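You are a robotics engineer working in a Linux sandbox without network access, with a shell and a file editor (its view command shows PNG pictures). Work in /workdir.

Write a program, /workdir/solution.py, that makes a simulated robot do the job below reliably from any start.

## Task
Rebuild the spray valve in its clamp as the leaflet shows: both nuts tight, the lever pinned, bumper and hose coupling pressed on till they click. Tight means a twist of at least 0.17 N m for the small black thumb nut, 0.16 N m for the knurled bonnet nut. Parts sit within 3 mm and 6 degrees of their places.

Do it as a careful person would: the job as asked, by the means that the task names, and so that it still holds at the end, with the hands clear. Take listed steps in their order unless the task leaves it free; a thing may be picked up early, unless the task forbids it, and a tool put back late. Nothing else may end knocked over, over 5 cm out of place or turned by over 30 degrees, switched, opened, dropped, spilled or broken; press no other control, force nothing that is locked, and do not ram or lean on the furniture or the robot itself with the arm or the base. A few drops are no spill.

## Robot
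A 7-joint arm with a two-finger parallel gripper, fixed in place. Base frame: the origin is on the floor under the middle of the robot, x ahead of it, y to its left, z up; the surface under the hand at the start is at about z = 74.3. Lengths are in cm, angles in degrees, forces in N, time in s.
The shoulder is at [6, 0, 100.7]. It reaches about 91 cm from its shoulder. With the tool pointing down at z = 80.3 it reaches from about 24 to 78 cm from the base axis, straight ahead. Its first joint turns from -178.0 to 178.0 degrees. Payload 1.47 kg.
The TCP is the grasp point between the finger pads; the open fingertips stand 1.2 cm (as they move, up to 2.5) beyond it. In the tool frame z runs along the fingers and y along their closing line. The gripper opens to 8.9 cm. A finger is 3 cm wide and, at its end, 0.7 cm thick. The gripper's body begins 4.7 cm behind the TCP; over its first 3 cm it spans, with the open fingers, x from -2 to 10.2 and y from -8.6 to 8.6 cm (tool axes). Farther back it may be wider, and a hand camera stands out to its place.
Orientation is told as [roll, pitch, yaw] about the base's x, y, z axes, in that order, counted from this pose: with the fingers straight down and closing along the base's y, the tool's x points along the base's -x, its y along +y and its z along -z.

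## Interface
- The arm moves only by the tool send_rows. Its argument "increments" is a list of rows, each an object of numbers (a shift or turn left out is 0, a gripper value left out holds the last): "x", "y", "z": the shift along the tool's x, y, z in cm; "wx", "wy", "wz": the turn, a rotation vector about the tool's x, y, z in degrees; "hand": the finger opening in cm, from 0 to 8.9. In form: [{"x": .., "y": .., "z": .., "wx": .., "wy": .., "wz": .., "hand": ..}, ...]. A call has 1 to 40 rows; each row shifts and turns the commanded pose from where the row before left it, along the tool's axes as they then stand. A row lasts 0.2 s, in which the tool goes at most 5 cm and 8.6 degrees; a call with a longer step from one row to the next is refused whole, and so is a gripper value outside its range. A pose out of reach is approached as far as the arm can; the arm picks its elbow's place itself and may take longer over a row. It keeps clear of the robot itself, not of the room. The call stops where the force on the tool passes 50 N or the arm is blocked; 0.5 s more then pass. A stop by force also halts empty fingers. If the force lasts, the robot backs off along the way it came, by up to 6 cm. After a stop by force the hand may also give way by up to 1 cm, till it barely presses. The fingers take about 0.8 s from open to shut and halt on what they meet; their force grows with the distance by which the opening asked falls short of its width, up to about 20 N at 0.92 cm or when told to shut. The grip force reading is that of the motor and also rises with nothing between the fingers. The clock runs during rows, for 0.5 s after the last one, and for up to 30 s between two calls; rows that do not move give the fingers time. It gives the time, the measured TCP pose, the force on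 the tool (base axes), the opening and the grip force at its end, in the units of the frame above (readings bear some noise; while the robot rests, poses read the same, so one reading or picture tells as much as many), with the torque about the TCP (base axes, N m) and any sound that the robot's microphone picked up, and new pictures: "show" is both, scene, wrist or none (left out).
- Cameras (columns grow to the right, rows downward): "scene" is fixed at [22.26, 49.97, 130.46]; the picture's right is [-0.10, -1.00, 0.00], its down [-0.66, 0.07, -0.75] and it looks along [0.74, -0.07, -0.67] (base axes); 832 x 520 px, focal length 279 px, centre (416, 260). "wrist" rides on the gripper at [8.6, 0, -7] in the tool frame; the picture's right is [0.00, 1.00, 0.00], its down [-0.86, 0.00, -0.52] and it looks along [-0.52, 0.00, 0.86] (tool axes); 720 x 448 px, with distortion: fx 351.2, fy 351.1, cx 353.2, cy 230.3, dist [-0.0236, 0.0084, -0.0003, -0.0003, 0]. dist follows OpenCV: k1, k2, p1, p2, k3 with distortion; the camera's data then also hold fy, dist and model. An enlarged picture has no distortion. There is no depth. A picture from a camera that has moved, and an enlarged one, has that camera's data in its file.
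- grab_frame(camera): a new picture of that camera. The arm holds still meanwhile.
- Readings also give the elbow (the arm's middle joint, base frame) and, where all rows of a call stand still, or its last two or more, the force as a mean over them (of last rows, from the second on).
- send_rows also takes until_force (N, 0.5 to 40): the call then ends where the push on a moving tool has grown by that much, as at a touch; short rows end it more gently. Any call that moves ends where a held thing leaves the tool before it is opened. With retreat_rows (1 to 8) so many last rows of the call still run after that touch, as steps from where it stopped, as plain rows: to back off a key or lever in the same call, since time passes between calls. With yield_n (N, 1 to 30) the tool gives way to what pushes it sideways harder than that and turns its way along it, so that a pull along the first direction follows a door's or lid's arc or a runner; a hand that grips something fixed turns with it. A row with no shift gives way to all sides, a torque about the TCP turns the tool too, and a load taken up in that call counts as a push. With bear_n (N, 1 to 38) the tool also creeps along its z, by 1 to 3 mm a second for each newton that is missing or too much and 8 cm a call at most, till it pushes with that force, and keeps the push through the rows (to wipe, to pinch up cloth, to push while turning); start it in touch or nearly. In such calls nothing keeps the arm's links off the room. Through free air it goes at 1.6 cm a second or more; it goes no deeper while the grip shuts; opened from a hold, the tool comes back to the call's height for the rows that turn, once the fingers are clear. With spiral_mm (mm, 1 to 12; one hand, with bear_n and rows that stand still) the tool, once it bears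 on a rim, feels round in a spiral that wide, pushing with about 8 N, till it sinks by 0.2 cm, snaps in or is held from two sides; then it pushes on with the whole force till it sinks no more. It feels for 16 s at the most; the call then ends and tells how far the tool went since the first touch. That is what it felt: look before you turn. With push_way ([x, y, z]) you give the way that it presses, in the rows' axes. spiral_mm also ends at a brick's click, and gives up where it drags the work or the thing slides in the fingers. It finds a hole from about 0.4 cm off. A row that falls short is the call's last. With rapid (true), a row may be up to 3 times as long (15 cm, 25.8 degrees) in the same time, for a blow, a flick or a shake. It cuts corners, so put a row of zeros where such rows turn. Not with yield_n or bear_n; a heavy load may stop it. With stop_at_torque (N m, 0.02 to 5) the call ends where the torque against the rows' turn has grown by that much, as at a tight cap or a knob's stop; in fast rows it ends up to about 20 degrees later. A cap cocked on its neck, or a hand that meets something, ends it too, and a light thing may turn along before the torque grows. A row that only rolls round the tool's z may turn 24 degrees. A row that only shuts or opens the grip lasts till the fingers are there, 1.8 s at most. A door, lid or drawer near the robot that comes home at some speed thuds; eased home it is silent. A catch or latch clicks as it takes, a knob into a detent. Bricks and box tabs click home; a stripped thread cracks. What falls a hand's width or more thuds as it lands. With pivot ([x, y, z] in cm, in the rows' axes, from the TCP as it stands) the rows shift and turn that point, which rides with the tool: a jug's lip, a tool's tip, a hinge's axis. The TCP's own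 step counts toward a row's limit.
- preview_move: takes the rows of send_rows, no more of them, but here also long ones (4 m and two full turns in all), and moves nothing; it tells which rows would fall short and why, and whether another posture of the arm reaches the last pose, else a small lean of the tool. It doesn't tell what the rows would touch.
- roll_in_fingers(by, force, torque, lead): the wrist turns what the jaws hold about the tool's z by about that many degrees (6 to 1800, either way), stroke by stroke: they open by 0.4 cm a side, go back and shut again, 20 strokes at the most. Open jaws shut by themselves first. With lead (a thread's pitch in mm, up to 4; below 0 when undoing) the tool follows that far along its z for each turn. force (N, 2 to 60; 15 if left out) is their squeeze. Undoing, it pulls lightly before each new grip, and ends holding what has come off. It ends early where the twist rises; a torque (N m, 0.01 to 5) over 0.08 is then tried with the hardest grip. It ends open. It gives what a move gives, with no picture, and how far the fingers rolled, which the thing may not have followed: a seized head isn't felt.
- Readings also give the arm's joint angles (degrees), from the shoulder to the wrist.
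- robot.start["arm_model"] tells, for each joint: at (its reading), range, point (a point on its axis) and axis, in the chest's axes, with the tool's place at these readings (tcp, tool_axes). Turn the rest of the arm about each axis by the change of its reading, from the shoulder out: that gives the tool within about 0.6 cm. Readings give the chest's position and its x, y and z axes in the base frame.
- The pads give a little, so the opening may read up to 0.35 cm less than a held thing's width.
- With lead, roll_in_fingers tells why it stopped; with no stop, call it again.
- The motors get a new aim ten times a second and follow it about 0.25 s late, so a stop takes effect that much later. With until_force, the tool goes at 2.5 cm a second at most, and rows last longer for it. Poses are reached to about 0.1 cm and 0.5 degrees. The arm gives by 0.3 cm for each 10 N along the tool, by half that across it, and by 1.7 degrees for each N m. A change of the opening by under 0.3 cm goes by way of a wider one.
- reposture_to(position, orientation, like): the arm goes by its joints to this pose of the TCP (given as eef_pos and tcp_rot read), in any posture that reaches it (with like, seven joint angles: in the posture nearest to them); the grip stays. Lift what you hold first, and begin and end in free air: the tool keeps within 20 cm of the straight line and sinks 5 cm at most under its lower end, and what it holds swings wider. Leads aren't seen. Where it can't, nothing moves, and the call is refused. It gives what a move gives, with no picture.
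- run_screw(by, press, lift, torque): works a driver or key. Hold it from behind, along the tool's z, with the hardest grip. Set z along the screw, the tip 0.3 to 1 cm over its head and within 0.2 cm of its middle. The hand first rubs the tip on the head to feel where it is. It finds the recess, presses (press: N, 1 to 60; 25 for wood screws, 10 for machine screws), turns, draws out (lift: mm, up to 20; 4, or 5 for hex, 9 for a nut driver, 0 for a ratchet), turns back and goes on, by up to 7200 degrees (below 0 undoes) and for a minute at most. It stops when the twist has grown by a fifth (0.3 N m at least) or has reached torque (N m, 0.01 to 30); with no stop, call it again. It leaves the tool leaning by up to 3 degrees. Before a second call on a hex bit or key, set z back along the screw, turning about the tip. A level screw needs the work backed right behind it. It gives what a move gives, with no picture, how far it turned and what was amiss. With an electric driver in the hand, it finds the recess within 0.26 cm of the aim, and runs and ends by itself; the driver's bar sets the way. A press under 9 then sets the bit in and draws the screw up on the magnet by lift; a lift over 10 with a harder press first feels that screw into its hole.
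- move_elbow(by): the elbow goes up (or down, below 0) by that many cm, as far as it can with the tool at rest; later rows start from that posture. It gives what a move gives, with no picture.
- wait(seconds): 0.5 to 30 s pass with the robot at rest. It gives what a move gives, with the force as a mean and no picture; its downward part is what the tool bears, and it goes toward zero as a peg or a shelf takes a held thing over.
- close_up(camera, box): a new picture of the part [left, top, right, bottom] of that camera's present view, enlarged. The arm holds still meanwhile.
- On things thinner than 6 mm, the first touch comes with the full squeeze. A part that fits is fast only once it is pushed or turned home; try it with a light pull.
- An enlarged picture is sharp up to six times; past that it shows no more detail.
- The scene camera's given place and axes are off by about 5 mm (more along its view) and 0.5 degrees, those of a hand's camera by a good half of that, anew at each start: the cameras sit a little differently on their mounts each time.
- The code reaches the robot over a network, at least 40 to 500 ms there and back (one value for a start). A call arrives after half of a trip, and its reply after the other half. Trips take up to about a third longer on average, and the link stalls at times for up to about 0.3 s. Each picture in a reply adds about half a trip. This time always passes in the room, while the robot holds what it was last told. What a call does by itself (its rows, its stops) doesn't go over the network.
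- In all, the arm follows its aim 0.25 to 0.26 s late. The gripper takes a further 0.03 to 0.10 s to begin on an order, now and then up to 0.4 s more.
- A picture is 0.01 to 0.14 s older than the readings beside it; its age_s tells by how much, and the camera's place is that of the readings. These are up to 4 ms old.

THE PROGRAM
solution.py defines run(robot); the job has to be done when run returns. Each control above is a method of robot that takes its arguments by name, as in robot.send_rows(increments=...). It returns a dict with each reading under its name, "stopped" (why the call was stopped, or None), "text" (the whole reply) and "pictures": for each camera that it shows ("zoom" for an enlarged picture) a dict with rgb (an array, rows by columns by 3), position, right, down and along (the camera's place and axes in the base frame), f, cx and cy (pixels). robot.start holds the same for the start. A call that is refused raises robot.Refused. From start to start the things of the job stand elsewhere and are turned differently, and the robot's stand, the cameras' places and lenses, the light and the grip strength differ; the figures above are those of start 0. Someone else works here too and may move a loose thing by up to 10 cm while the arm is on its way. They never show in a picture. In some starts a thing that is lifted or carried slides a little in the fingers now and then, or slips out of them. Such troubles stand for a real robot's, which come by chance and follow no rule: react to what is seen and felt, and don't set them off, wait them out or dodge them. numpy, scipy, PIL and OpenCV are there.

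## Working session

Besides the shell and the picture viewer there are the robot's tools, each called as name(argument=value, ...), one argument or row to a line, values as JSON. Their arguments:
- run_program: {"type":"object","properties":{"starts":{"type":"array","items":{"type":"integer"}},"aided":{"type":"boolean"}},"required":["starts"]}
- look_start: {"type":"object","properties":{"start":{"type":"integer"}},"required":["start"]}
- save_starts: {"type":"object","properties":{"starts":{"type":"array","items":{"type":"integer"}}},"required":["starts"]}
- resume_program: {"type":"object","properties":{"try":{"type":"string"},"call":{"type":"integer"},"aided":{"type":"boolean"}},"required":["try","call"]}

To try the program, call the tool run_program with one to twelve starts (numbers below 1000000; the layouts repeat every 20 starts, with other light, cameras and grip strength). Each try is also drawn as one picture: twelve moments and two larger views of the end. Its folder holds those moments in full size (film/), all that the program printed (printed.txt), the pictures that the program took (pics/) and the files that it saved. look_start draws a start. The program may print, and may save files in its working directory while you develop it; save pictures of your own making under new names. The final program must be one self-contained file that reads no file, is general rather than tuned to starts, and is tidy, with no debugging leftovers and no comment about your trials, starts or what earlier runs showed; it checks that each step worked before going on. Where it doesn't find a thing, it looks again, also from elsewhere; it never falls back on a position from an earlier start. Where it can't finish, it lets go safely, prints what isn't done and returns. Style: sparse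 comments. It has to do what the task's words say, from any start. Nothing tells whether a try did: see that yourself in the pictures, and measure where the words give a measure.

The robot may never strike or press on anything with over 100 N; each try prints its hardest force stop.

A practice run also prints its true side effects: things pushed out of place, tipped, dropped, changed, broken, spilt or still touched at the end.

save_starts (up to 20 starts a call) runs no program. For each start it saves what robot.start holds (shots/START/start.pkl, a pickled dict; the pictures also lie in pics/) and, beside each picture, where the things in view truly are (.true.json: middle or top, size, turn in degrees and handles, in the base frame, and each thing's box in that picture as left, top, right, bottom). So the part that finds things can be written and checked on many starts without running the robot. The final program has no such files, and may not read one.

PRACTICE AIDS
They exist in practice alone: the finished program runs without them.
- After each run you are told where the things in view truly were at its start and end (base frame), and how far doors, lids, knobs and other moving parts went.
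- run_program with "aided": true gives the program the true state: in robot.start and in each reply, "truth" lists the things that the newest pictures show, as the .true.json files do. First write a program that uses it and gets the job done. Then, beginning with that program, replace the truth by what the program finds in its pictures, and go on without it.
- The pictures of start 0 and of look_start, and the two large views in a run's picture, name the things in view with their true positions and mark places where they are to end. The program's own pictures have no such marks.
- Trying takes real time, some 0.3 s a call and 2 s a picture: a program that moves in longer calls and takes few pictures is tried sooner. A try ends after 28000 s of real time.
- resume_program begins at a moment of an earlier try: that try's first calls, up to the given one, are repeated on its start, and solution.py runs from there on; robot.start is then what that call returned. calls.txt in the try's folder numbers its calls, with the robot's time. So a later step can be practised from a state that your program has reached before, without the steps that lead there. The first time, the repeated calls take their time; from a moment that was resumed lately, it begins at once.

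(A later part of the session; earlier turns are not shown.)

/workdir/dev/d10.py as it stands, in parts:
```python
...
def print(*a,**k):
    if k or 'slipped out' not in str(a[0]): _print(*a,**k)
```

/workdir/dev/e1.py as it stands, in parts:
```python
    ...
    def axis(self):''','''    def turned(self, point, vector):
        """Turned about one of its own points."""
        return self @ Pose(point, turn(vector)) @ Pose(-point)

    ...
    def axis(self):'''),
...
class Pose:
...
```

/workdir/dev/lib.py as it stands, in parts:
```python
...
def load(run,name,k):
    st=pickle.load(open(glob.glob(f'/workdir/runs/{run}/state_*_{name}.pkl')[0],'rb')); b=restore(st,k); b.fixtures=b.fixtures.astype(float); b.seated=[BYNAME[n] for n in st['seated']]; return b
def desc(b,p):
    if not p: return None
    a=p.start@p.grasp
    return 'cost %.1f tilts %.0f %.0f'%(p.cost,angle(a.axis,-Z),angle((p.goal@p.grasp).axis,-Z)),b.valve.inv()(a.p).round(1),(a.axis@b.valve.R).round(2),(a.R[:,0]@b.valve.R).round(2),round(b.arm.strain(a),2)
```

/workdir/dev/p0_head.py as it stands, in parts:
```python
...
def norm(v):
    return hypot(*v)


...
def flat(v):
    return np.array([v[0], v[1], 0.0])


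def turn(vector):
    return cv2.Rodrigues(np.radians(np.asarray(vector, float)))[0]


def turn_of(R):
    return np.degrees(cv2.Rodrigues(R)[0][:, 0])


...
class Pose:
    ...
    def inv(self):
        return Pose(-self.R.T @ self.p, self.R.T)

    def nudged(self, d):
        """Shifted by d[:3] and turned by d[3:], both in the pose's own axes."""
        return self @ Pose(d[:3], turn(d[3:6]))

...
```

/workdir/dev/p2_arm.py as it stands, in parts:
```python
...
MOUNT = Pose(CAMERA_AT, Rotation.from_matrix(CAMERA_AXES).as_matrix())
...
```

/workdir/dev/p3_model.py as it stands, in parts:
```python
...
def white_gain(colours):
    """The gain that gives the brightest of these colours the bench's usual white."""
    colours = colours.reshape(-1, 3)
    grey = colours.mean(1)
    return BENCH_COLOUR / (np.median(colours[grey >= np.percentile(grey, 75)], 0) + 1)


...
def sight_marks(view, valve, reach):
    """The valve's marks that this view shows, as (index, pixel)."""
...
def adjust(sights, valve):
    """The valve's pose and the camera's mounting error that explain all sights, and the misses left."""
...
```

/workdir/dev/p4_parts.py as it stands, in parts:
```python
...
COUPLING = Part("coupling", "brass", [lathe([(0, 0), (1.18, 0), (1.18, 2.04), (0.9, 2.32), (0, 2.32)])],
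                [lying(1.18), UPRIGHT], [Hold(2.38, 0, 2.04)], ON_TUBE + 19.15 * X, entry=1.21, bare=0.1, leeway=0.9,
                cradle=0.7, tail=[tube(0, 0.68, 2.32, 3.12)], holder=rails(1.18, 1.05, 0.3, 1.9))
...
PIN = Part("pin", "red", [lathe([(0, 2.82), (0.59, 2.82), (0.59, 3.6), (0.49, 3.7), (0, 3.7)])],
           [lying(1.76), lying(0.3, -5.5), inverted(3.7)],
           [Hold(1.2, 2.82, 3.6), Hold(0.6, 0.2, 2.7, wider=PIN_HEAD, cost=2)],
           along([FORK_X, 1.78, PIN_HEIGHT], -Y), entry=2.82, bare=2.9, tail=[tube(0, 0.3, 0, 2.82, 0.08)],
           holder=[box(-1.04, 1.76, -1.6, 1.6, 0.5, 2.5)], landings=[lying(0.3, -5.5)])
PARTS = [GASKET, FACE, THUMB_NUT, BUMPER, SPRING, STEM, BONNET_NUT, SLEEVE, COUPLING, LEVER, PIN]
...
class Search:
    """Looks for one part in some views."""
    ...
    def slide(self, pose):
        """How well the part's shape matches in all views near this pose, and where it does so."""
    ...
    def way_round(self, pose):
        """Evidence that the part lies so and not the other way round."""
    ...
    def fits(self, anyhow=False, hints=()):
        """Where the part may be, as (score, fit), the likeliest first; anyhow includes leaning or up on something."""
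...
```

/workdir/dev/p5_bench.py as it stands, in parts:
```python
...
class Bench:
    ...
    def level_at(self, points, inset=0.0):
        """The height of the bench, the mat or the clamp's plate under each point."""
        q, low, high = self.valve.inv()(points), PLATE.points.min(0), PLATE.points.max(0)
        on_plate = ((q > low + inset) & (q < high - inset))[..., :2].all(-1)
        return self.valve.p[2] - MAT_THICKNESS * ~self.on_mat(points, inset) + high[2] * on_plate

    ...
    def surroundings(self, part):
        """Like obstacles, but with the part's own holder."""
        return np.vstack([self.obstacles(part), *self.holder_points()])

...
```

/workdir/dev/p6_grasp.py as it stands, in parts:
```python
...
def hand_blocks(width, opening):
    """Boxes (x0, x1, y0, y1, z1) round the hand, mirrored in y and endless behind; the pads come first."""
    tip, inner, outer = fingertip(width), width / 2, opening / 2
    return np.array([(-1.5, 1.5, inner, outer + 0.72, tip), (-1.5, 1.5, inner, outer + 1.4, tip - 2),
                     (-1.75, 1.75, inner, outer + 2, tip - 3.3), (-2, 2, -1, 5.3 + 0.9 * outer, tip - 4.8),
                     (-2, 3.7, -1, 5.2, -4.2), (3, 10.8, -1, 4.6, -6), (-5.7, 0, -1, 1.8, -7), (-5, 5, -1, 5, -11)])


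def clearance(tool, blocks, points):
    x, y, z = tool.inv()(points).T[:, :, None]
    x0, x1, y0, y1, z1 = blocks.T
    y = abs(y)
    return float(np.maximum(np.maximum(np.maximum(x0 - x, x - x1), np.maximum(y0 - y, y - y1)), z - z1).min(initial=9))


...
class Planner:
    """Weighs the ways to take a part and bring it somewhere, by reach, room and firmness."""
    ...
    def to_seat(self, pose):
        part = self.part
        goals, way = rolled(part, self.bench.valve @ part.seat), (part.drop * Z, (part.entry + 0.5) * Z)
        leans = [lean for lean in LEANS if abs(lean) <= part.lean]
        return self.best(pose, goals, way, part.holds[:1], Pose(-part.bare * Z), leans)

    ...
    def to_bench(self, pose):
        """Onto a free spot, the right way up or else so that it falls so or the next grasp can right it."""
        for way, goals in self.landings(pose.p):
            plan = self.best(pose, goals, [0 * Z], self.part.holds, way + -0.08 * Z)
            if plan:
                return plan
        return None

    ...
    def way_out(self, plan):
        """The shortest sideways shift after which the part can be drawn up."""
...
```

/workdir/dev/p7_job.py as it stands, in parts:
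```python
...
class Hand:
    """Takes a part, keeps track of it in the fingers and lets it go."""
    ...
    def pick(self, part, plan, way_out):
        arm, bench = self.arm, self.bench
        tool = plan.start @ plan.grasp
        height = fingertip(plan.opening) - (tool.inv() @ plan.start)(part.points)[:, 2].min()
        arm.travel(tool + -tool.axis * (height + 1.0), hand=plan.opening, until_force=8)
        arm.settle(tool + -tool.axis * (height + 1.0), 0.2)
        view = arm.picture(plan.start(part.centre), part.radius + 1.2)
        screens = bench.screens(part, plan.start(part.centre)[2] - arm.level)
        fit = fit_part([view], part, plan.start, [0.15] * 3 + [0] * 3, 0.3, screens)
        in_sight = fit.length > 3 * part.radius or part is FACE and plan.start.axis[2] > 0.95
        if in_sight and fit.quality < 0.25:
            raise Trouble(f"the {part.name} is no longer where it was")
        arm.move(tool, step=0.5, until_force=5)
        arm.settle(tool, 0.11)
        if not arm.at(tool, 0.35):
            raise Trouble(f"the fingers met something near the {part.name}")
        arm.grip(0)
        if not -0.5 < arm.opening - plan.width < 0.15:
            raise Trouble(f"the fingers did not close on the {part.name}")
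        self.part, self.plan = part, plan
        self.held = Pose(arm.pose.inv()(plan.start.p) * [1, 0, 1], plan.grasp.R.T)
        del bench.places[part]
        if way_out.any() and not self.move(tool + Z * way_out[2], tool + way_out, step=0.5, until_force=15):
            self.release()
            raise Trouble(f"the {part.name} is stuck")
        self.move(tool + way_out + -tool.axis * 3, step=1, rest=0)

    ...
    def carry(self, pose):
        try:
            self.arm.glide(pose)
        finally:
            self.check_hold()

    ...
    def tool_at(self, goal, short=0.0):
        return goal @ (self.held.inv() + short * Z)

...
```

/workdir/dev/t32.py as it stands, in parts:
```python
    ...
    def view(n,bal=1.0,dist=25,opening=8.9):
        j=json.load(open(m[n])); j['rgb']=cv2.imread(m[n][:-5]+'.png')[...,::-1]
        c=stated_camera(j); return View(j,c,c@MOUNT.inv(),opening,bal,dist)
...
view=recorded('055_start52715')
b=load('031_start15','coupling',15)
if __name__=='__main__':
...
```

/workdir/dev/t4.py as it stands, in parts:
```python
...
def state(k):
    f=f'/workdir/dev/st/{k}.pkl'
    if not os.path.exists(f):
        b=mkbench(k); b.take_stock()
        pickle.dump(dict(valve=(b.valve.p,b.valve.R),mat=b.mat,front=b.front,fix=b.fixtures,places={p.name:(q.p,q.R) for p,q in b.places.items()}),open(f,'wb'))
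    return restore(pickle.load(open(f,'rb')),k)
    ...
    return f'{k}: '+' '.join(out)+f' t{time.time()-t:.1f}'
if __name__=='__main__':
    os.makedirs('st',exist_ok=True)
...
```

View /tmp/a.png

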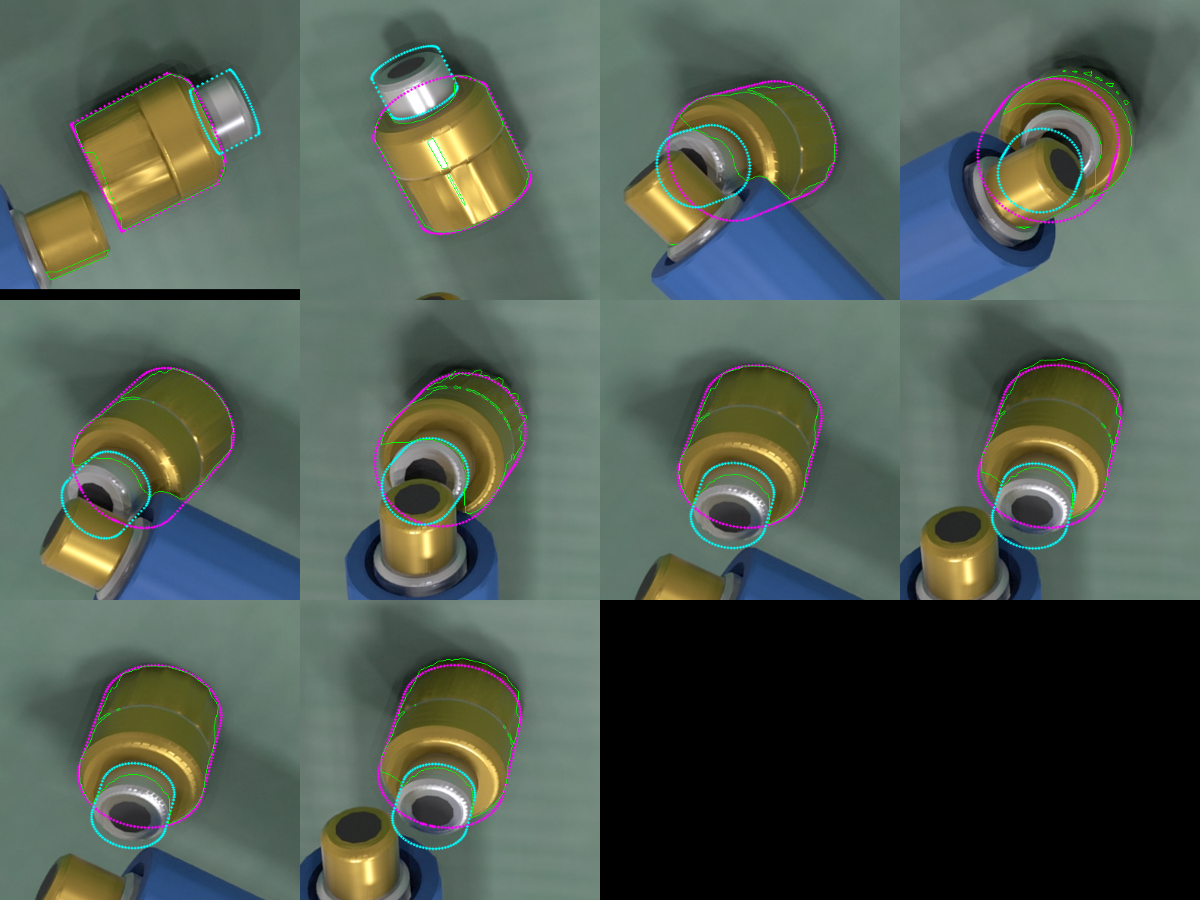

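```bash
cd /workdir/dev; cat > t33.py <<'EOF'
from t4 import *
class Fake(Arm):
    def start(self,pose): self.pose=self.aim=self.reading=pose; self.trace=[]; self.stopped=None; self.force=np.zeros(3); self.offsets=[]
    def move(self,*poses,step=3.0,hand=None,rest=1,**o):
        for p in poses:
            n=int(max(norm(p.p-self.pose.p)/0.4,norm(turn_of(self.pose.R.T@p.R))/3))+1; a=self.pose; w=turn_of(a.R.T@p.R)
            self.trace+=[(Pose(a.p+(p.p-a.p)*s,a.R@turn(w*s)),o.get('until_force')) for s in np.arange(1,n+1)/n]
            self.pose=self.aim=self.reading=p
        return True
    def reposture(self,pose): self.pose=self.aim=self.reading=pose; self.trace.append((pose,'repo')); return True
def fake(b):
    b.arm.__class__=Fake; return b.arm
def lift_trace(b,pl,plan):
    arm=fake(b); tool=plan.start@plan.grasp; way=pl.way_out(plan); arm.start(tool); arm.opening=plan.width
    h=Hand(arm,b); h.part,h.plan,h.held=pl.part,plan,plan.grasp.inv()
    if hasattr(h,'draw_out'): h.draw_out(tool,way)
    else:
        if way.any(): h.move(tool+Z*way[2],tool+way,until_force=15)
        h.move(tool+way+-tool.axis*3)
    seated=norm(plan.goal.p-(b.valve@pl.part.seat).p)<.5
    goal=h.tool_at(plan.goal,pl.part.entry+.8)+Z*(2.5 if abs(plan.goal.axis[2])<.5 else 3.7) if seated else h.tool_at(plan.goal)+.8*Z
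    n0=len(arm.trace); h.carry(goal)
    return way,arm.trace,n0
def worst(b,pl,plan,trace):
    pts=pl.points[pl.points[:,2]>b.valve.p[2]+1.0]; tree=cKDTree(pts); blocks=hand_blocks(plan.width,plan.width); out=[]
    for i,(p,guard) in enumerate(trace):
        near=pts[np.linalg.norm(pts-p.p,axis=1)<16][::2]
        out.append((tree.query((p@plan.grasp.inv())(pl.part.points[::2]))[0].min(),clearance(p,blocks,near),guard,i))
    return out
if __name__=='__main__':
    b=load('031_start15','coupling',15)
    for q in (Pose([20.56,-.6,1.18],turn(3*Z)@turn(90*Y)),Pose([18.8,-.3,0]),Pose([19.3,-1.2,0]),Pose([18.6,-.2,.3],turn(15*Y))):
        pose=b.valve@q; b.places[COUPLING]=pose; pl=Planner(b,COUPLING)
        for name,plan in (('seat',pl.to_seat(pose)),('bench',pl.to_bench(pose))):
            print(q.p,name,desc(b,plan))
            if plan:
                way,tr,n0=lift_trace(b,pl,plan); w=worst(b,pl,plan,tr)
                print('   way',(way@b.valve.R).round(1),'n0',n0,' '.join('%s%.1f/%.1f'%(b.valve.inv()(tr[i][0].p).round(1) if i%6==0 else '',a,c) for a,c,g,i in w[:36:2]))
EOF
python3 t33.py
```

```text
[20.56 -0.6   1.18] seat ('cost 2.7 tilts 5 5', array([22.7, -0.5,  3.3]), array([-0.09, -0.  , -1.  ]), array([ 0.99,  0.05, -0.09]), 0.0)
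   way [0.7 0.7 0.4] n0 13 [22.7 -0.5  3.5]1.4/0.6 1.3/0.8 1.4/1.2 [23.5  0.2  4.5]1.0/1.3 1.0/1.4 1.1/1.6 [23.7  0.2  6.7]1.1/1.6 1.2/1.6 1.3/1.6 [23.9  0.2  8.9]1.4/1.7 1.8/2.1 2.4/2.9 [24.1  0.3 11.2]3.0/3.4 3.7/4.0 4.4/4.7 [24.2  0.1 13.4]5.1/5.4 5.8/6.2 6.5/6.9
[20.56 -0.6   1.18] bench ('cost 2.6 tilts 5 5', array([22.7, -0.5,  3.3]), array([-0.09, -0.  , -1.  ]), array([-0.99, -0.05,  0.09]), 0.06)
   way [0.7 0.7 0.4] n0 13 [22.7 -0.5  3.5]1.3/0.6 1.2/0.8 1.5/1.2 [23.5  0.2  4.5]1.1/1.3 1.0/1.4 1.1/1.6 [23.7  0.2  6.7]1.1/1.6 1.2/1.6 1.3/1.6 [23.9  0.2  8.9]1.4/1.7 1.8/2.1 2.3/2.9 [24.1  0.3 11.2]2.9/3.4 3.6/4.0 4.3/4.7 [24.2  0.1 13.4]5.0/5.4 5.7/6.2 6.4/6.9
[18.8 -0.3  0. ] seat None
[18.8 -0.3  0. ] bench ('cost 13.7 tilts 20 20', array([20.7, -0.3,  3.6]), array([-0.34, -0.  , -0.94]), array([-0.94, -0.  ,  0.34]), 0.73)
   way [0. 0. 0.] n0 8 [20.9 -0.3  3.9]0.1/0.1 0.1/0.1 0.1/0.1 [21.6 -0.3  6. ]0.0/0.1 0.1/0.1 0.0/0.2 [22.2 -0.8  8.1]0.1/0.8 0.1/1.4 0.5/2.1 [22.6 -1.3 10.3]1.1/2.9 1.9/3.7 2.6/4.3 [23.  -1.9 12.4]3.4/5.1 4.1/5.7 4.8/6.5 [23.4 -2.6 14.5]5.6/7.1 6.4/7.9 7.1/8.5
[19.3 -1.2  0. ] seat None
[19.3 -1.2  0. ] bench ('cost 12.7 tilts 30 60', array([19.8, -2.6,  3.6]), array([-0.17,  0.47, -0.87]), array([ 0.3 , -0.81, -0.5 ]), 0.8)
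   way [-0.7 -0.7  0.4] n0 13 [19.8 -2.6  3.8]0.2/0.3 0.3/0.1 0.5/0.4 [19.2 -3.7  4.7]0.5/0.5 0.4/0.4 0.6/0.5 [19.6 -4.7  6.6]0.8/0.8 1.2/1.2 1.6/2.0 [20.  -5.9  8.7]2.1/2.8 2.7/3.5 3.3/4.3 [20.4 -7.  10.8]3.9/5.0 4.6/5.6 5.3/6.2 [20.9 -8.1 12.9]6.1/6.3 6.8/6.3 7.6/6.2
[18.6 -0.2  0.3] seat None
[18.6 -0.2  0.3] bench ('cost 10.1 tilts 20 5', array([20.7, -0.4,  3.6]), array([-0.34,  0.02, -0.94]), array([ 0.93, -0.17, -0.34]), 0.54)
   way [0. 0. 0.] n0 8 [20.9 -0.4  4. ]0.1/0.2 0.1/0.2 0.1/0.2 [21.6 -0.4  6.1]0.0/0.1 0.1/0.1 0.1/0.4 [22.3 -0.8  8.3]0.1/0.9 0.4/1.7 1.1/2.5 [22.9 -1.2 10.6]1.8/3.2 2.6/4.1 3.3/4.8 [23.4 -1.7 12.8]4.0/5.5 4.8/6.3 5.5/6.9 [23.7 -2.4 14.9]6.2/7.6 6.9/8.3 7.7/9.0
```

```bash
cd /workdir/dev; cat > t34.py <<'EOF'
from t33 import *
def case(i):
    rng=np.random.default_rng(i); k=int(rng.integers(20)); j=int(rng.integers(11)); part=PARTS[j]; b=state(k)
    for p in PARTS[:j]: b.places[p]=b.valve@p.seat; b.seated.append(p)
    b.places.pop(part,None); tree=cKDTree(b.surroundings(part)[b.surroundings(part)[:,2]>b.valve.p[2]+.05])
    for _ in range(200):
        rest=part.rests[int(rng.integers(len(part.rests)))]
        if part is PIN: rest=part.rests[1]
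        c=flat(part.seat(part.centre+part.entry*Z))+np.r_[rng.normal(0,3.5,2),0]
        pose=b.valve@Pose(c,turn(Z*rng.uniform(0,360)))@rest
        if np.ptp(b.level_at(pose(part.points)))>0: continue
        pose=pose+Z*(b.level_at(pose.p)-b.valve.p[2]); q=pose(part.points)
        if tree.query(q[q[:,2]>q[:,2].min()+.3])[0].min()>.25: break
    b.places[part]=pose; return b,part,pose,k
def run(i):
    b,part,pose,k=case(i); pl=Planner(b,part); d=pl.to_seat(pose); t=pl.to_bench(pose) if not d or d.cost>8 else None
    plan=d if d and not (t and t.cost+3<d.cost) else t
    if not plan: return i,part.name,None
    t0=time.time(); way,tr,n0=lift_trace(b,pl,plan); dt=time.time()-t0; w=worst(b,pl,plan,tr)[2:]
    bad=[(round(a,2),round(c,2),g,n) for a,c,g,n in w if a<.17 or c<-.12]
    return i,part.name,dict(k=k,at=b.valve.inv()(pose(part.centre)).round(1),cost=round(plan.cost,1),way=(way@b.valve.R).round(1),n0=n0,n=len(tr),nbad=len(bad),first=bad[:1],unguarded=[x for x in bad if not x[2] or x[2]=='repo'][:1],dt=round(dt,1))
if __name__=='__main__':
    R=Pool(2).map(run,range(int(sys.argv[1]),int(sys.argv[2])),2)
    print('cases',len(R),'noplan',sum(r[2] is None for r in R),'bad',sum(bool(r[2] and r[2]['nbad']) for r in R),'unguarded',sum(bool(r[2] and r[2]['unguarded']) for r in R),'max dt',max(r[2]['dt'] for r in R if r[2]))
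    for r in R:
        if r[2] and r[2]['nbad']: print(r[0],r[1],' '.join(f'{k}={v}' for k,v in r[2].items()).replace('np.float64',''))
EOF
time python3 t34.py 0 160
```

```text
cases 160 noplan 26 bad 6 unguarded 6 max dt 0.9
45 bonnet nut k=18 at=[13.3 -1.2  1.4] cost=14.8 way=[0. 0. 0.] n0=8 n=101 nbad=12 first=[((0.15), 0.04, None, 2)] unguarded=[((0.15), 0.04, None, 2)] dt=0.5
52 bonnet nut k=19 at=[13.   0.7  1.4] cost=14.2 way=[0. 0. 0.] n0=8 n=94 nbad=12 first=[((0.08), 0.2, None, 2)] unguarded=[((0.08), 0.2, None, 2)] dt=0.5
57 sleeve k=1 at=[29.2  4.7  3.4] cost=5.1 way=[0. 0. 0.] n0=8 n=119 nbad=3 first=[((0.09), 1.35, None, 2)] unguarded=[((0.09), 1.35, None, 2)] dt=0.0
95 stem k=8 at=[17.4  0.4  1.4] cost=13.7 way=[-0.9 -0.4  0.4] n0=13 n=132 nbad=2 first=[((0.09), 0.29, None, 7)] unguarded=[((0.09), 0.29, None, 7)] dt=0.0
123 sleeve k=0 at=[22.6  0.3  3.4] cost=6.1 way=[0. 0. 0.] n0=8 n=115 nbad=1 first=[((0.06), 1.1, None, 4)] unguarded=[((0.06), 1.1, None, 4)] dt=0.0
132 spray face k=17 at=[-2.7  1.9  0.9] cost=6.1 way=[-0.6  0.8  0.4] n0=13 n=67 nbad=3 first=[((0.11), 1.28, None, 18)] unguarded=[((0.11), 1.28, None, 18)] dt=0.1
real	1m57.816s
user	3m49.478s
sys	0m1.920s
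```

```bash
cd /workdir/dev; cat > t35.py <<'EOF'
from t32 import *
calls=[l.split() for l in open('/workdir/runs/055_start52715/calls.txt')]
cl=[int(c[0]) for c in calls if c[3]=='close_up'][1:13]
bal=white_gain(view(437).rgb); sights=[]
for i,n in enumerate(cl):
    v=view(n,bal,18)
    for k,px in sight_marks(v,b.valve,0.5):
        if (k==5)==(i%2==1): sights.append((v.tool@MOUNT,k,(px-v.centre)/v.f))
old=b.valve
b.valve,err,miss=adjust(sights,b.valve); print(len(sights),err,np.median(miss),b.valve.p)
b.places={p:b.valve@old.inv()@q for p,q in b.places.items()}
for pair in ((386,388),(408,410),(412,414),(547,549),(665,667)):
    vs=[view(n,bal) for n in pair]
    for v in vs: v.camera=v.camera.nudged(err)
    S=Search(vs,COUPLING,b)
    for sc,fit in S.fits(True)[:2]:
        print(pair,'%.2f'%sc,b.valve.inv()(fit.pose(COUPLING.centre)).round(2),(fit.pose.axis@b.valve.R).round(2),'slide %.2f q %.2f L %.1f way %.2f'%(S.slide(fit.pose)[0],fit.quality,fit.length,S.way_round(fit.pose)))
EOF
python3 t35.py; cd ..; cat runs/0[345]*/log.txt | grep -o -E "stopped in row [0-9]+: [a-z ]+|stopped[a-z :]+|row [0-9]+ fell short[a-z :]*" | sed -E 's/[0-9]+/N/' | sort | uniq -c | sort -rn | head -20
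```

```text
30 [-0.081 -0.316 -0.048 -0.04  -0.064 -0.149] 0.013272811501208256 [52.548 42.085 74.169]
(386, 388) 0.67 [21.87 -0.33  1.27] [0.99 0.09 0.07] slide 0.73 q 0.58 L 24.2 way 0.73
(386, 388) 0.66 [21.83 -0.33  1.3 ] [ 1.    0.05 -0.06] slide 0.73 q 0.53 L 24.2 way 0.75
(408, 410) 0.45 [19.15 -0.05  1.81] [0.47 0.17 0.86] slide 0.67 q 0.60 L 20.5 way -0.41
(408, 410) 0.32 [18.88 -0.13  2.12] [-0.95 -0.32  0.02] slide 0.64 q 0.27 L 15.7 way -0.70
(412, 414) 0.42 [19.15  0.04  1.57] [0.33 0.04 0.94] slide 0.67 q 0.50 L 22.5 way -0.40
(412, 414) 0.41 [19.17 -0.01  1.63] [0.36 0.09 0.93] slide 0.66 q 0.52 L 22.5 way -0.40
(547, 549) 0.53 [19.59 -0.94  1.27] [ 0.01 -0.01  1.  ] slide 0.55 q 0.70 L 25.1 way 0.07
(547, 549) 0.48 [19.59 -0.94  1.27] [ 0.01 -0.01  1.  ] slide 0.55 q 0.69 L 25.2 way 0.07
(665, 667) 0.53 [19.55 -0.95  1.23] [ 0.01 -0.01  1.  ] slide 0.55 q 0.70 L 25.3 way 0.06
(665, 667) 0.49 [19.55 -0.95  1.23] [ 0.02 -0.01  1.  ] slide 0.55 q 0.70 L 25.2 way 0.06
   1054 stopped in row 
   1032 stopped in row N: the force on the tool changed by as much as was asked
     21 stopped in row N: the held thing left the tool
      2 stopped in row N: the force on the tool passed its limit at 
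```

```bash
cd /workdir; grep -l "sleeve did not go in" runs/*/printed.txt; for f in runs/0[45]*/log.txt; do echo -n "$(basename $(dirname $f)):$(grep -c 'short sleeve' $f) "; done
```

```text
runs/025_start3/printed.txt
runs/050_start31407/printed.txt
runs/055_start52707/printed.txt
runs/055_start52712/printed.txt
040_start4:0 041_start1000:1 041_start1001:1 041_start1002:3 041_start1003:9 041_start1005:3 041_start1006:7 041_start1007:1 041_start1008:6 041_start1009:10 041_start1011:1 041_start1012:3 041_start1014:1 042_start1104:0 042_start1110:1 042_start1113:0 042_start1116:1 043_start1104:0 044_start1104:0 045_start1104:0 046_start1201:0 046_start1202:5 046_start1204:7 046_start1217:6 046_start1218:1 050_start31401:1 050_start31407:18 050_start31411:1 051_start31407:0 052_start31401:0 053_start31407:0 054_start1014:7 054_start2010:3 054_start2019:9 054_start31401:1 054_start31407:3 054_start31410:5 
```

```bash
cd /workdir; for r in 050_start31407 041_start1003 041_start1009 054_start2019 054_start1014 046_start1204 041_start1006; do echo == $r; grep -E "plan sleeve|measure sleeve|short sleeve" runs/$r/log.txt | sed -e 's/  */ /g' -e 's/\[ /[/g' -e 's/ # short sleeve//' | cut -c1-170 | head -22; done
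```

```text
== 050_start31407
 # plan sleeve cost 0.5 at [26.09 -8.45 1.34] ax [1. 0. 0.] tilts 0 0 grasp [2.12 0. 3.32] way [0. 0. 0.]
 # measure sleeve q0.82 L17.0 [-0.07 -0.02 0. ] [0. 0. 0.] true-fit [0.09 0.02 0.17] {'tilt': 90}
 # measure sleeve q0.85 L17.0 [-0.07 -0.02 0. ] [0. 0.3 -0. ] true-fit [0.08 0.03 0.16] {'tilt': 90}
 6.71 side [-0.07 -0.07] F [-3. 0.1 0.2]
 6.85 side [0.06 0.01] F [-2. -0.1 0.5]
 6.77 side [-0.05 0.01] F [-1.9 -1.3 1.3]
 6.81 side [-0.01 0.06] F [-1.9 -1.5 1.8]
 6.76 side [-0.04 -0.07] F [-0.5 0.8 1.2]
 6.84 side [0.06 -0.01] F [-4.4 -1.8 0.1]
 6.83 side [0.02 0.04] F [-4.5 -0.8 0.4]
 6.78 side [-0.01 0.02] F [-2.7 -2.3 0.8]
 6.69 side [-0.11 -0.02] F [-1.4 0.1 1.6]
 6.8 side [0.03 -0.08] F [-3.1 0.5 1.5]
 6.77 side [-0.1 0.09] F [-0.6 -2.5 1.5]
 6.84 side [0.03 -0. ] F [-7.5 -0.1 0.1]
 6.79 side [-0.04 0.05] F [-1.9 -1.5 1.1]
 6.82 side [-0.08 0.11] F [-1. -1.3 1.5]
 6.8 side [0.05 -0.08] F [-2.9 0.7 1.6]
 6.9 side [0.03 -0.14] F [-2.8 1.1 -1.3]
 6.86 side [-0.33 0.06] F [2.2 -1.6 1.1]
 # plan sleeve cost 0.7 at [10.55 -9.91 1.34] ax [-0.42 -0.91 0. ] tilts 0 0 grasp [-2.12 0. 3.32] way [0. 0. 0.]
 # measure sleeve q0.78 L16.5 [0.12 -0.01 -0.01] [0. 0. 0.] true-fit [-0.14 0.03 0.01] {'tilt': 90}
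== 041_start1003
 # plan sleeve cost 0.5 at [26.12 -8.54 1.34] ax [1. -0. 0.] tilts 0 0 grasp [2.12 0. 3.32] way [0. 0. 0.]
 # measure sleeve q0.36 L16.5 [0.07 0.01 -0.01] [0. 0. 0.] true-fit [-0.07 -0.05 -0.06] {'tilt': 90}
 # measure sleeve q0.75 L16.7 [-0.03 0. -0.21] [-0. 0.4 -0. ] true-fit [0.03 -0.05 0.14] {'tilt': 90}
 6.63 side [-0.03 0.07] F [-1. -0.9 1.4]
 6.7 side [0.04 0.01] F [-0.1 -1.2 0.6]
 6.43 side [-0.12 0.04] F [-1.3 -1.6 -0.7]
 6.66 side [-0.03 0.08] F [-1.4 -1.4 1.6]
 6.47 side [-0.1 0.01] F [-1.2 -1.4 -2.2]
 6.68 side [0.07 -0.04] F [-3.4 -0.5 0.7]
 6.67 side [0.04 -0.02] F [-1.4 -1.3 1.8]
 6.7 side [0.06 0.05] F [-1.3 -0.5 2. ]
 -0.19 side [-0.08 -0.07] F [-1.2 1.1 3.1]
== 041_start1009
 # plan sleeve cost 1.4 at [26.09 -8.51 1.34] ax [1. -0.01 0. ] tilts 0 10 grasp [2.12 0. 3.32] way [0. 0. 0.]
 # measure sleeve q0.70 L16.6 [-0.01 -0.02 -0.01] [0. 0. 0.] true-fit [-0.01 0.06 0.01] {'tilt': 90}
 # measure sleeve q0.76 L16.6 [-0.06 -0.02 -0.05] [0. 0.1 -0. ] true-fit [0.04 0.06 0.04] {'tilt': 90}
 6.72 side [0.01 0. ] F [-1.3 -1.1 0.9]
 6.74 side [0.01 0. ] F [-1.8 -1.7 0.6]
 6.65 side [-0.07 -0.01] F [-1.2 -2.4 0.1]
 6.73 side [-0.01 -0.01] F [-1.6 -1.8 0.2]
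 6.72 side [-0.01 0.03] F [-1.2 -0.6 1.8]
 6.84 side [0.09 -0.03] F [-3.1 -0.8 0.8]
 6.59 side [-0.12 -0.01] F [1. -1. -0.8]
 6.77 side [0.05 0.03] F [-3.4 -2.8 1.6]
 6.7 side [-0.06 -0. ] F [-1.3 -1.1 0.8]
 -0.09 side [-0.04 -0.03] F [-5. -1. 6.4]
== 054_start2019
 # plan sleeve cost 0.7 at [26.07 -8.57 1.35] ax [1. -0. 0.] tilts 0 0 grasp [2.12 0. 3.32] way [0. 0. 0.]
 # measure sleeve q0.54 L16.9 [0.04 -0.02 -0.02] [0. 0. 0.] true-fit [0.05 -0.1 -0.05] {'tilt': 90}
 # measure sleeve q0.80 L17.2 [-0.07 -0.02 -0.1 ] [0. 0. -0.] true-fit [0.16 -0.1 0.02] {'tilt': 90}
 6.71 side [-0.01 0.01] F [-1.6 -1.4 0.4]
 6.78 side [0.04 0.06] F [-1.5 -1.5 0.8]
 6.51 side [-0.12 0.03] F [-1.4 -0.9 -1. ]
 6.64 side [-0.07 -0. ] F [-2.4 -1.6 1.8]
 6.74 side [0.03 0.06] F [-1.8 -1.3 1.1]
 6.76 side [0.05 0.03] F [-4.5 -0.2 -0.2]
 6.65 side [-0.05 -0.03] F [-1.5 0.4 0.4]
 6.81 side [0.05 0.09] F [-3.6 -2.8 0.7]
 -0.05 side [-0.06 0.01] F [-2.1 -0.6 1.8]
== 054_start1014
 # plan sleeve cost 1.0 at [26.07 -8.57 1.34] ax [1. 0. 0.] tilts 0 10 grasp [2.12 0. 3.32] way [0. 0. 0.]
 # measure sleeve q0.69 L16.7 [-0.02 -0.01 -0.02] [0. 0. 0.] true-fit [-0.05 0.04 0.17] {'tilt': 90}
 # measure sleeve q0.83 L16.7 [-0.07 -0. -0.05] [-0. 0.1 -0. ] true-fit [-0.01 0.04 0.2 ] {'tilt': 90}
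 6.56 side [-0.05 0.05] F [-1.8 -0.6 -1.5]
 6.77 side [0.07 -0.02] F [-1.7 0.2 0.5]
 6.71 side [-0.02 0.04] F [-1. -1.5 1.5]
 6.7 side [-0.03 0.07] F [-1.1 -2.6 1.8]
 6.72 side [0.01 0.01] F [-1.3 -0.4 1.3]
 6.82 side [0.12 0.01] F [-4.3 0.9 -0. ]
 0.03 side [-0.04 0.04] F [-3.3 -3.2 3. ]
== 046_start1204
 # plan sleeve cost 1.0 at [26.11 -8.44 1.34] ax [1. -0.02 -0. ] tilts 0 10 grasp [2.12 0. 3.32] way [0. 0. 0.]
 # plan sleeve cost 2.0 at [14.75 -8.23 1.34] ax [0.99 -0.11 0. ] tilts 0 10 grasp [2.12 0. 2.44] way [0. 0. 0.]
 # measure sleeve q0.72 L16.3 [-0.03 0.02 -0.01] [0. 0. 0.] true-fit [0.05 -0.04 -0.14] {'tilt': 91}
 # measure sleeve q0.73 L16.2 [-0.07 0.02 -0.03] [-0. -0.2 0. ] true-fit [0.1 -0.04 -0.11] {'tilt': 91}
 6.72 side [-0.04 0.02] F [-1.3 -1.5 -0. ]
 6.85 side [0.09 -0.04] F [-2. -0.6 0.6]
 6.59 side [-0.08 0.02] F [-0.7 -0.5 -0.7]
 6.6 side [-0.08 0.02] F [-1.1 -0.7 -0.6]
 6.69 side [-0.09 0.06] F [-1.6 -1. 0.1]
 6.81 side [0.09 -0.04] F [-3.9 0.3 2.3]
 0.11 side [-0.06 0.04] F [-2.2 -2. -1.3]
== 041_start1006
 # plan sleeve cost 0.5 at [26.1 -8.48 1.34] ax [1. -0. 0.] tilts 0 0 grasp [2.12 0. 3.32] way [0. 0. 0.]
 # measure sleeve q0.50 L16.5 [0.05 0.01 -0.03] [0. 0. 0.] true-fit [-0.05 0.1 0.06] {'tilt': 90}
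 # measure sleeve q0.80 L16.6 [-0.07 0. -0.1 ] [-0. 0.2 -0. ] true-fit [0.06 0.11 0.14] {'tilt': 90}
 6.66 side [-0.06 0.03] F [-2.6 -0.1 1.3]
 6.72 side [0.07 0.01] F [-5.1 -3.2 2.2]
 6.65 side [-0.07 0.05] F [-2. -1.1 -0.8]
 6.68 side [-0.04 0.08] F [-1.8 -2. 0.7]
 6.68 side [-0.01 -0.06] F [-0.5 -0. 0.3]
 6.77 side [0.07 0. ] F [-4.1 -1.1 1.5]
 -0.13 side [-0.11 0.05] F [-2.9 -1.6 2.3]
```

```bash
cd /workdir; n=$(grep -n "short sleeve" runs/050_start31407/log.txt | sed -n 4p | cut -d: -f1); sed -n "$n,$((n+24))p" runs/050_start31407/log.txt | sed -E -e "s/'mean force'[^]]*\],? ?//" -e 's/  */ /g' -e 's/ \[(-?[0-9]+, ){6}-?[0-9]+\]//' -e 's/\[ /[/g' | cut -c1-330; sed -n 1,60p dev/p3_model.py
```

```text
 # short sleeve 6.81 side [-0.01 0.06] F [-1.9 -1.5 1.8]
304 788.4 send {1} [22.39 -0.1 6.76] -179.5 [-0.3 0.7] F [-0.9 2.8 -0.7] Mz -0.08 w 2.69 27.8 
305 789.5 send {2} [22.49 -0.05 6.79] -179.5 [-0.5 0.6] F [0.1 0.6 -0.6] Mz 0.0 w 2.69 27.8 
306 790.6 send {2} [22.66 0.05 6.84] -179.5 [-0.4 0.6] F [-1.2 -0.9 -0.7] Mz 0.03 w 2.69 27.9 
307 793.0 send {39, until_force: 10} [22.27 0.06 6.79] 180.0 [-0.2 0. ] F [1.2 -0.8 -0.5] Mz 0.01 w 2.69 28.0 stopped in row 8: the force on the tool changed by as much as was asked; the commanded pose now lies on the row's line, as far along as the tool got {'stopped in row 8': "the force on the tool changed by as much as was a
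 # short sleeve 6.76 side [-0.04 -0.07] F [-0.5 0.8 1.2]
308 793.9 send {1} [22.41 0.04 6.8 ] -179.6 [-0.3 0.9] F [-1.3 0.6 -3.2] Mz 0.0 w 2.69 28.5 
309 795.0 send {2} [22.44 0.02 6.81] -179.7 [-0.3 0.8] F [-2.5 1.8 -4.9] Mz -0.06 w 2.69 28.1 
310 797.1 send {38, until_force: 10} [22.35 0. 6.88] -179.8 [-0.2 0.1] F [0.1 1.8 -4.4] Mz -0.04 w 2.69 28.0 stopped in row 7: the force on the tool changed by as much as was asked; the commanded pose now lies on the row's line, as far along as the tool got {'stopped in row 7': "the force on the tool changed by as much as was as
 # short sleeve 6.84 side [0.06 -0.01] F [-4.4 -1.8 0.1]
311 798.0 send {1} [22.39 -0. 6.85] -179.8 [-0.3 0.7] F [-1.6 2. -6.2] Mz -0.04 w 2.69 28.0 
312 799.2 send {2} [22.61 0.02 6.84] -179.9 [-0.1 0.7] F [-1.1 1.2 -3.1] Mz -0.03 w 2.69 27.8 
313 801.0 send {39, until_force: 10} [22.34 -0.05 6.84] -179.9 [-0. 0.1] F [0.4 0.8 -4.5] Mz -0.04 w 2.69 27.9 stopped in row 6: the force on the tool changed by as much as was asked; the commanded pose now lies on the row's line, as far along as the tool got {'stopped in row 6': "the force on the tool changed by as much as was 
 # short sleeve 6.83 side [0.02 0.04] F [-4.5 -0.8 0.4]
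314 801.9 send {1} [22.61 -0. 6.79] -179.9 [-0. 0.3] F [-0.3 0.1 0.7] Mz 0.01 w 2.69 28.2 
315 803.1 send {2} [22.57 -0.12 6.79] -179.9 [-0. 0.2] F [0.2 1.9 -1.8] Mz -0.05 w 2.69 27.5 
316 805.1 send {39, until_force: 10} [22.27 -0.06 6.83] 179.9 [0.2 -0.3] F [0.8 2.3 -2.7] Mz -0.09 w 2.69 28.2 stopped in row 6: the force on the tool changed by as much as was asked; the commanded pose now lies on the row's line, as far along as the tool got {'stopped in row 6': "the force on the tool changed by as much as was 
 # short sleeve 6.78 side [-0.01 0.02] F [-2.7 -2.3 0.8]
317 806.0 send {1} [22.35 -0.08 6.82] -179.7 [-0.2 0.5] F [-0.9 3.7 -4.7] Mz -0.08 w 2.69 27.7 
318 807.2 send {2} [22.61 -0.05 6.81] -179.6 [-0.3 0.6] F [-0.1 0.8 -0.9] Mz -0.02 w 2.69 27.3 
319 808.3 send {2} [22.58 0.05 6.8 ] -179.6 [-0.3 0.5] F [-0.4 0.1 0. ] Mz 0.0 w 2.69 27.9 
320 810.5 send {38, until_force: 10} [22.21 0. 6.7 ] 180.0 [-0.1 0.3] F [1.6 -0.1 -1.4] Mz -0.01 w 2.69 27.9 stopped in row 7: the force on the tool changed by as much as was asked; the commanded pose now lies on the row's line, as far along as the tool got {'stopped in row 7': "the force on the tool changed by as much as was as
 # short sleeve 6.69 side [-0.11 -0.02] F [-1.4 0.1 1.6]
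321 811.5 send {1} [22.46 0.06 6.69] 180.0 [-0.2 0.3] F [-0.6 0.3 0.2] Mz 0.01 w 2.69 28.1 
322 812.6 send {2} [22.52 0.1 6.86] 180.0 [-0.2 0.3] F [-0.6 -0.9 -1.2] Mz -0.01 w 2.69 28.1 
# ---------------------------------------------------------------- the valve

# Valve frame: origin on the mat under the head's axis, x along the tube, z up.
BOSS_TOP, RING_TOP, TUBE_HEIGHT, PIN_HEIGHT = 7.5, 6.75, 4.57, 9.02
BORE_X, FORK_X, COLLAR_X, NIPPLE_X = 10.0, 5.4, 12.23, 20.36
HOLES = [(0.565 * x, 0.565 * y, BOSS_TOP) for x in (-1, 1) for y in (-1, 1)]
MARKS = np.array(HOLES + [(BORE_X, 0, RING_TOP), (NIPPLE_X, 0, TUBE_HEIGHT)])
ON_TUBE = along([0, 0, TUBE_HEIGHT], X)
RING = [lathe([(0.925, -0.6), (0.925, -0.05), (0.87, 0), (0.76, 0), (0.64, -0.12), (0.64, -0.6)])]
NIPPLE = [lathe([(0, -1.2), (0.63, -1.2), (0.63, -0.15), (0.5, 0), (0, 0)])]
HANDLE = [tube(0, 0.79, -8.6, -1.2, 0.06)]
ON_BORE = Pose(BORE_X * X)
BONNET_BOSS = lathe([(0, 4), (1.3, 4), (1.3, 6.1), (0.93, 6.1), (0.93, RING_TOP), (0, RING_TOP)], 18).moved(ON_BORE)
PLATE = box(1.2, 11.2, -3.3, 3.3, 0, 0.7)
SCREWS = [tube(0, 0.42, 0.7, 0.9).moved(Pose([x, y, 0])) for x in (2.1, 10.3) for y in (-2.4, 2.4)]
BRASS = [lathe([(0, 7), (1.38, 7), (1.38, BOSS_TOP), (0.3, BOSS_TOP), (0.3, 9.35), (0, 9.35)], 18),
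         tube(0, 0.93, 6.1, RING_TOP).moved(ON_BORE), tube(0, 0.64, 19.15, NIPPLE_X).moved(ON_TUBE)]
VALVE = [
    lathe([(0, 3.05), (1.5, 3.05), (1.6, 4.75), (2.65, 6.15), (2.65, 6.65), (2.2, 6.65), (2.2, 7), (1.38, 7),
           (1.38, BOSS_TOP), (0.3, BOSS_TOP), (0.3, 9.35), (0, 9.35)], 18),
    tube(0, 1.2, 0, COLLAR_X).moved(ON_TUBE),
    tube(0, 0.79, COLLAR_X, NIPPLE_X).moved(ON_TUBE),
    BONNET_BOSS,
    box(4.47, 6.2, -1.04, 1.04, 5, PIN_HEIGHT),
    tube(0, 0.8, -1.04, 1.04).moved(along([FORK_X, 0, PIN_HEIGHT], Y)),
    tube(0, 0.65, 1.04, 2.05).moved(along([FORK_X, 0, PIN_HEIGHT], Y)),
    PLATE,
    box(3.5, 9.0, -1.7, 1.7, 0.7, 5.1),
]
VALVE_POINTS = cloud(VALVE)
MAT_THICKNESS = 0.3
BENCH_COLOUR = np.array([185.0, 182.0, 178.0])


def white_gain(colours):
    """The gain that gives the brightest of these colours the bench's usual white."""
    colours = colours.reshape(-1, 3)
    grey = colours.mean(1)
    return BENCH_COLOUR / (np.median(colours[grey >= np.percentile(grey, 75)], 0) + 1)


def green_patches(view, level):
    """Bench points of each large green patch, the one with most blue and red things in it first."""
    view = copy(view).recoloured(white_gain(view.rgb))
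    green = cv2.morphologyEx((view.colour("green") > 0.045).astype(np.uint8), cv2.MORPH_OPEN, np.ones((3, 3)))
    bright = (view.colour("blue") > 0.15) | (view.colour("red") > 0.25)
    patches = []
    for pixels in blobs(green, 250):
        hull = np.zeros_like(green)
        cv2.fillConvexPoly(hull, cv2.convexHull(pixels.astype(np.int32)), 1)
        patches.append((float(bright[hull > 0].mean()), view.on_level(pixels, level)))
    return sorted(patches, key=lambda patch: -patch[0])


def spot_valve(view, level):
    """The valve's pose from the row of its three brass parts, or None."""
    spots = [(pixels.mean(0), len(pixels)) for pixels in blobs(grow(view.colour("brass") > 0.16, 1), 25)]
    best = (2.0, None)
    for boss_pixel, area in spots:
        boss = view.on_level(boss_pixel, level + BOSS_TOP)
```

```bash
cd /workdir; python3 - <<'EOF'
import glob,re,numpy as np
for name in ('sleeve','coupling','pin'):
    R=[];N=[]
    for f in sorted(glob.glob('runs/0[345]*/log.txt')):
        n=0
        for l in open(f):
            if f'# short {name}' in l:
                v=[float(x) for x in re.findall(r'-?\d+\.\d*',l)]; n+=1
                if v[0]<(0.95 if name=='coupling' else 0.25): R.append(v[:6]); N.append(n); break
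    R=np.array(R); N=np.array(N)
    print(name,len(R),'mean',R.mean(0).round(3),'sd',R.std(0).round(3),'probes',np.bincount(N))
    print('  first-try',R[N==1].mean(0).round(3),'later',R[N>1].mean(0).round(3) if (N>1).any() else '')
    M=[[float(x) for x in re.findall(r'-?\d+\.\d*',l)][2:11] for f in glob.glob('runs/0[345]*/log.txt') for l in open(f) if f'measure {name}' in l and 'None' not in l]
    M=np.array([m for m in M if len(m)==9]); print('  measure',np.median(M,0))
EOF
```

```text
sleeve 44 mean [-0.056 -0.028  0.01  -1.957 -0.625  4.03 ] sd [0.075 0.068 0.033 2.212 1.9   1.786] probes [ 0 16  2 11  0  3  2  5  0  3  1  0  0  0  0  0  0  0  1]
  first-try [-0.072 -0.028 -0.    -1.8   -0.394  4.519] later [-0.047 -0.028  0.015 -2.046 -0.757  3.75 ]
  measure [-0.01 -0.01 -0.03  0.    0.    0.    0.03 -0.03  0.02]
coupling 46 mean [ 0.621 -0.043  0.002 -0.639  0.007  0.189] sd [0.065 0.047 0.031 1.153 0.997 0.786] probes [ 0 33  1 11  0  0  0  1]
  first-try [ 0.627 -0.043  0.006 -0.876  0.121  0.197] later [ 0.607 -0.042 -0.008 -0.038 -0.285  0.169]
  measure [ 0.04  0.    0.    0.    0.    0.   -0.02  0.   -0.06]
pin 36 mean [ 0.044  0.034  0.004  0.017 -0.036  0.639] sd [0.042 0.043 0.041 0.558 0.596 0.609] probes [ 0 33  0  1  1  1]
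  first-try [ 0.04   0.036  0.001  0.052 -0.103  0.606] later [ 0.09   0.01   0.037 -0.367  0.7    1.   ]
  measure [-0.02   0.     0.     0.     0.     0.     0.04   0.    -0.005]
```

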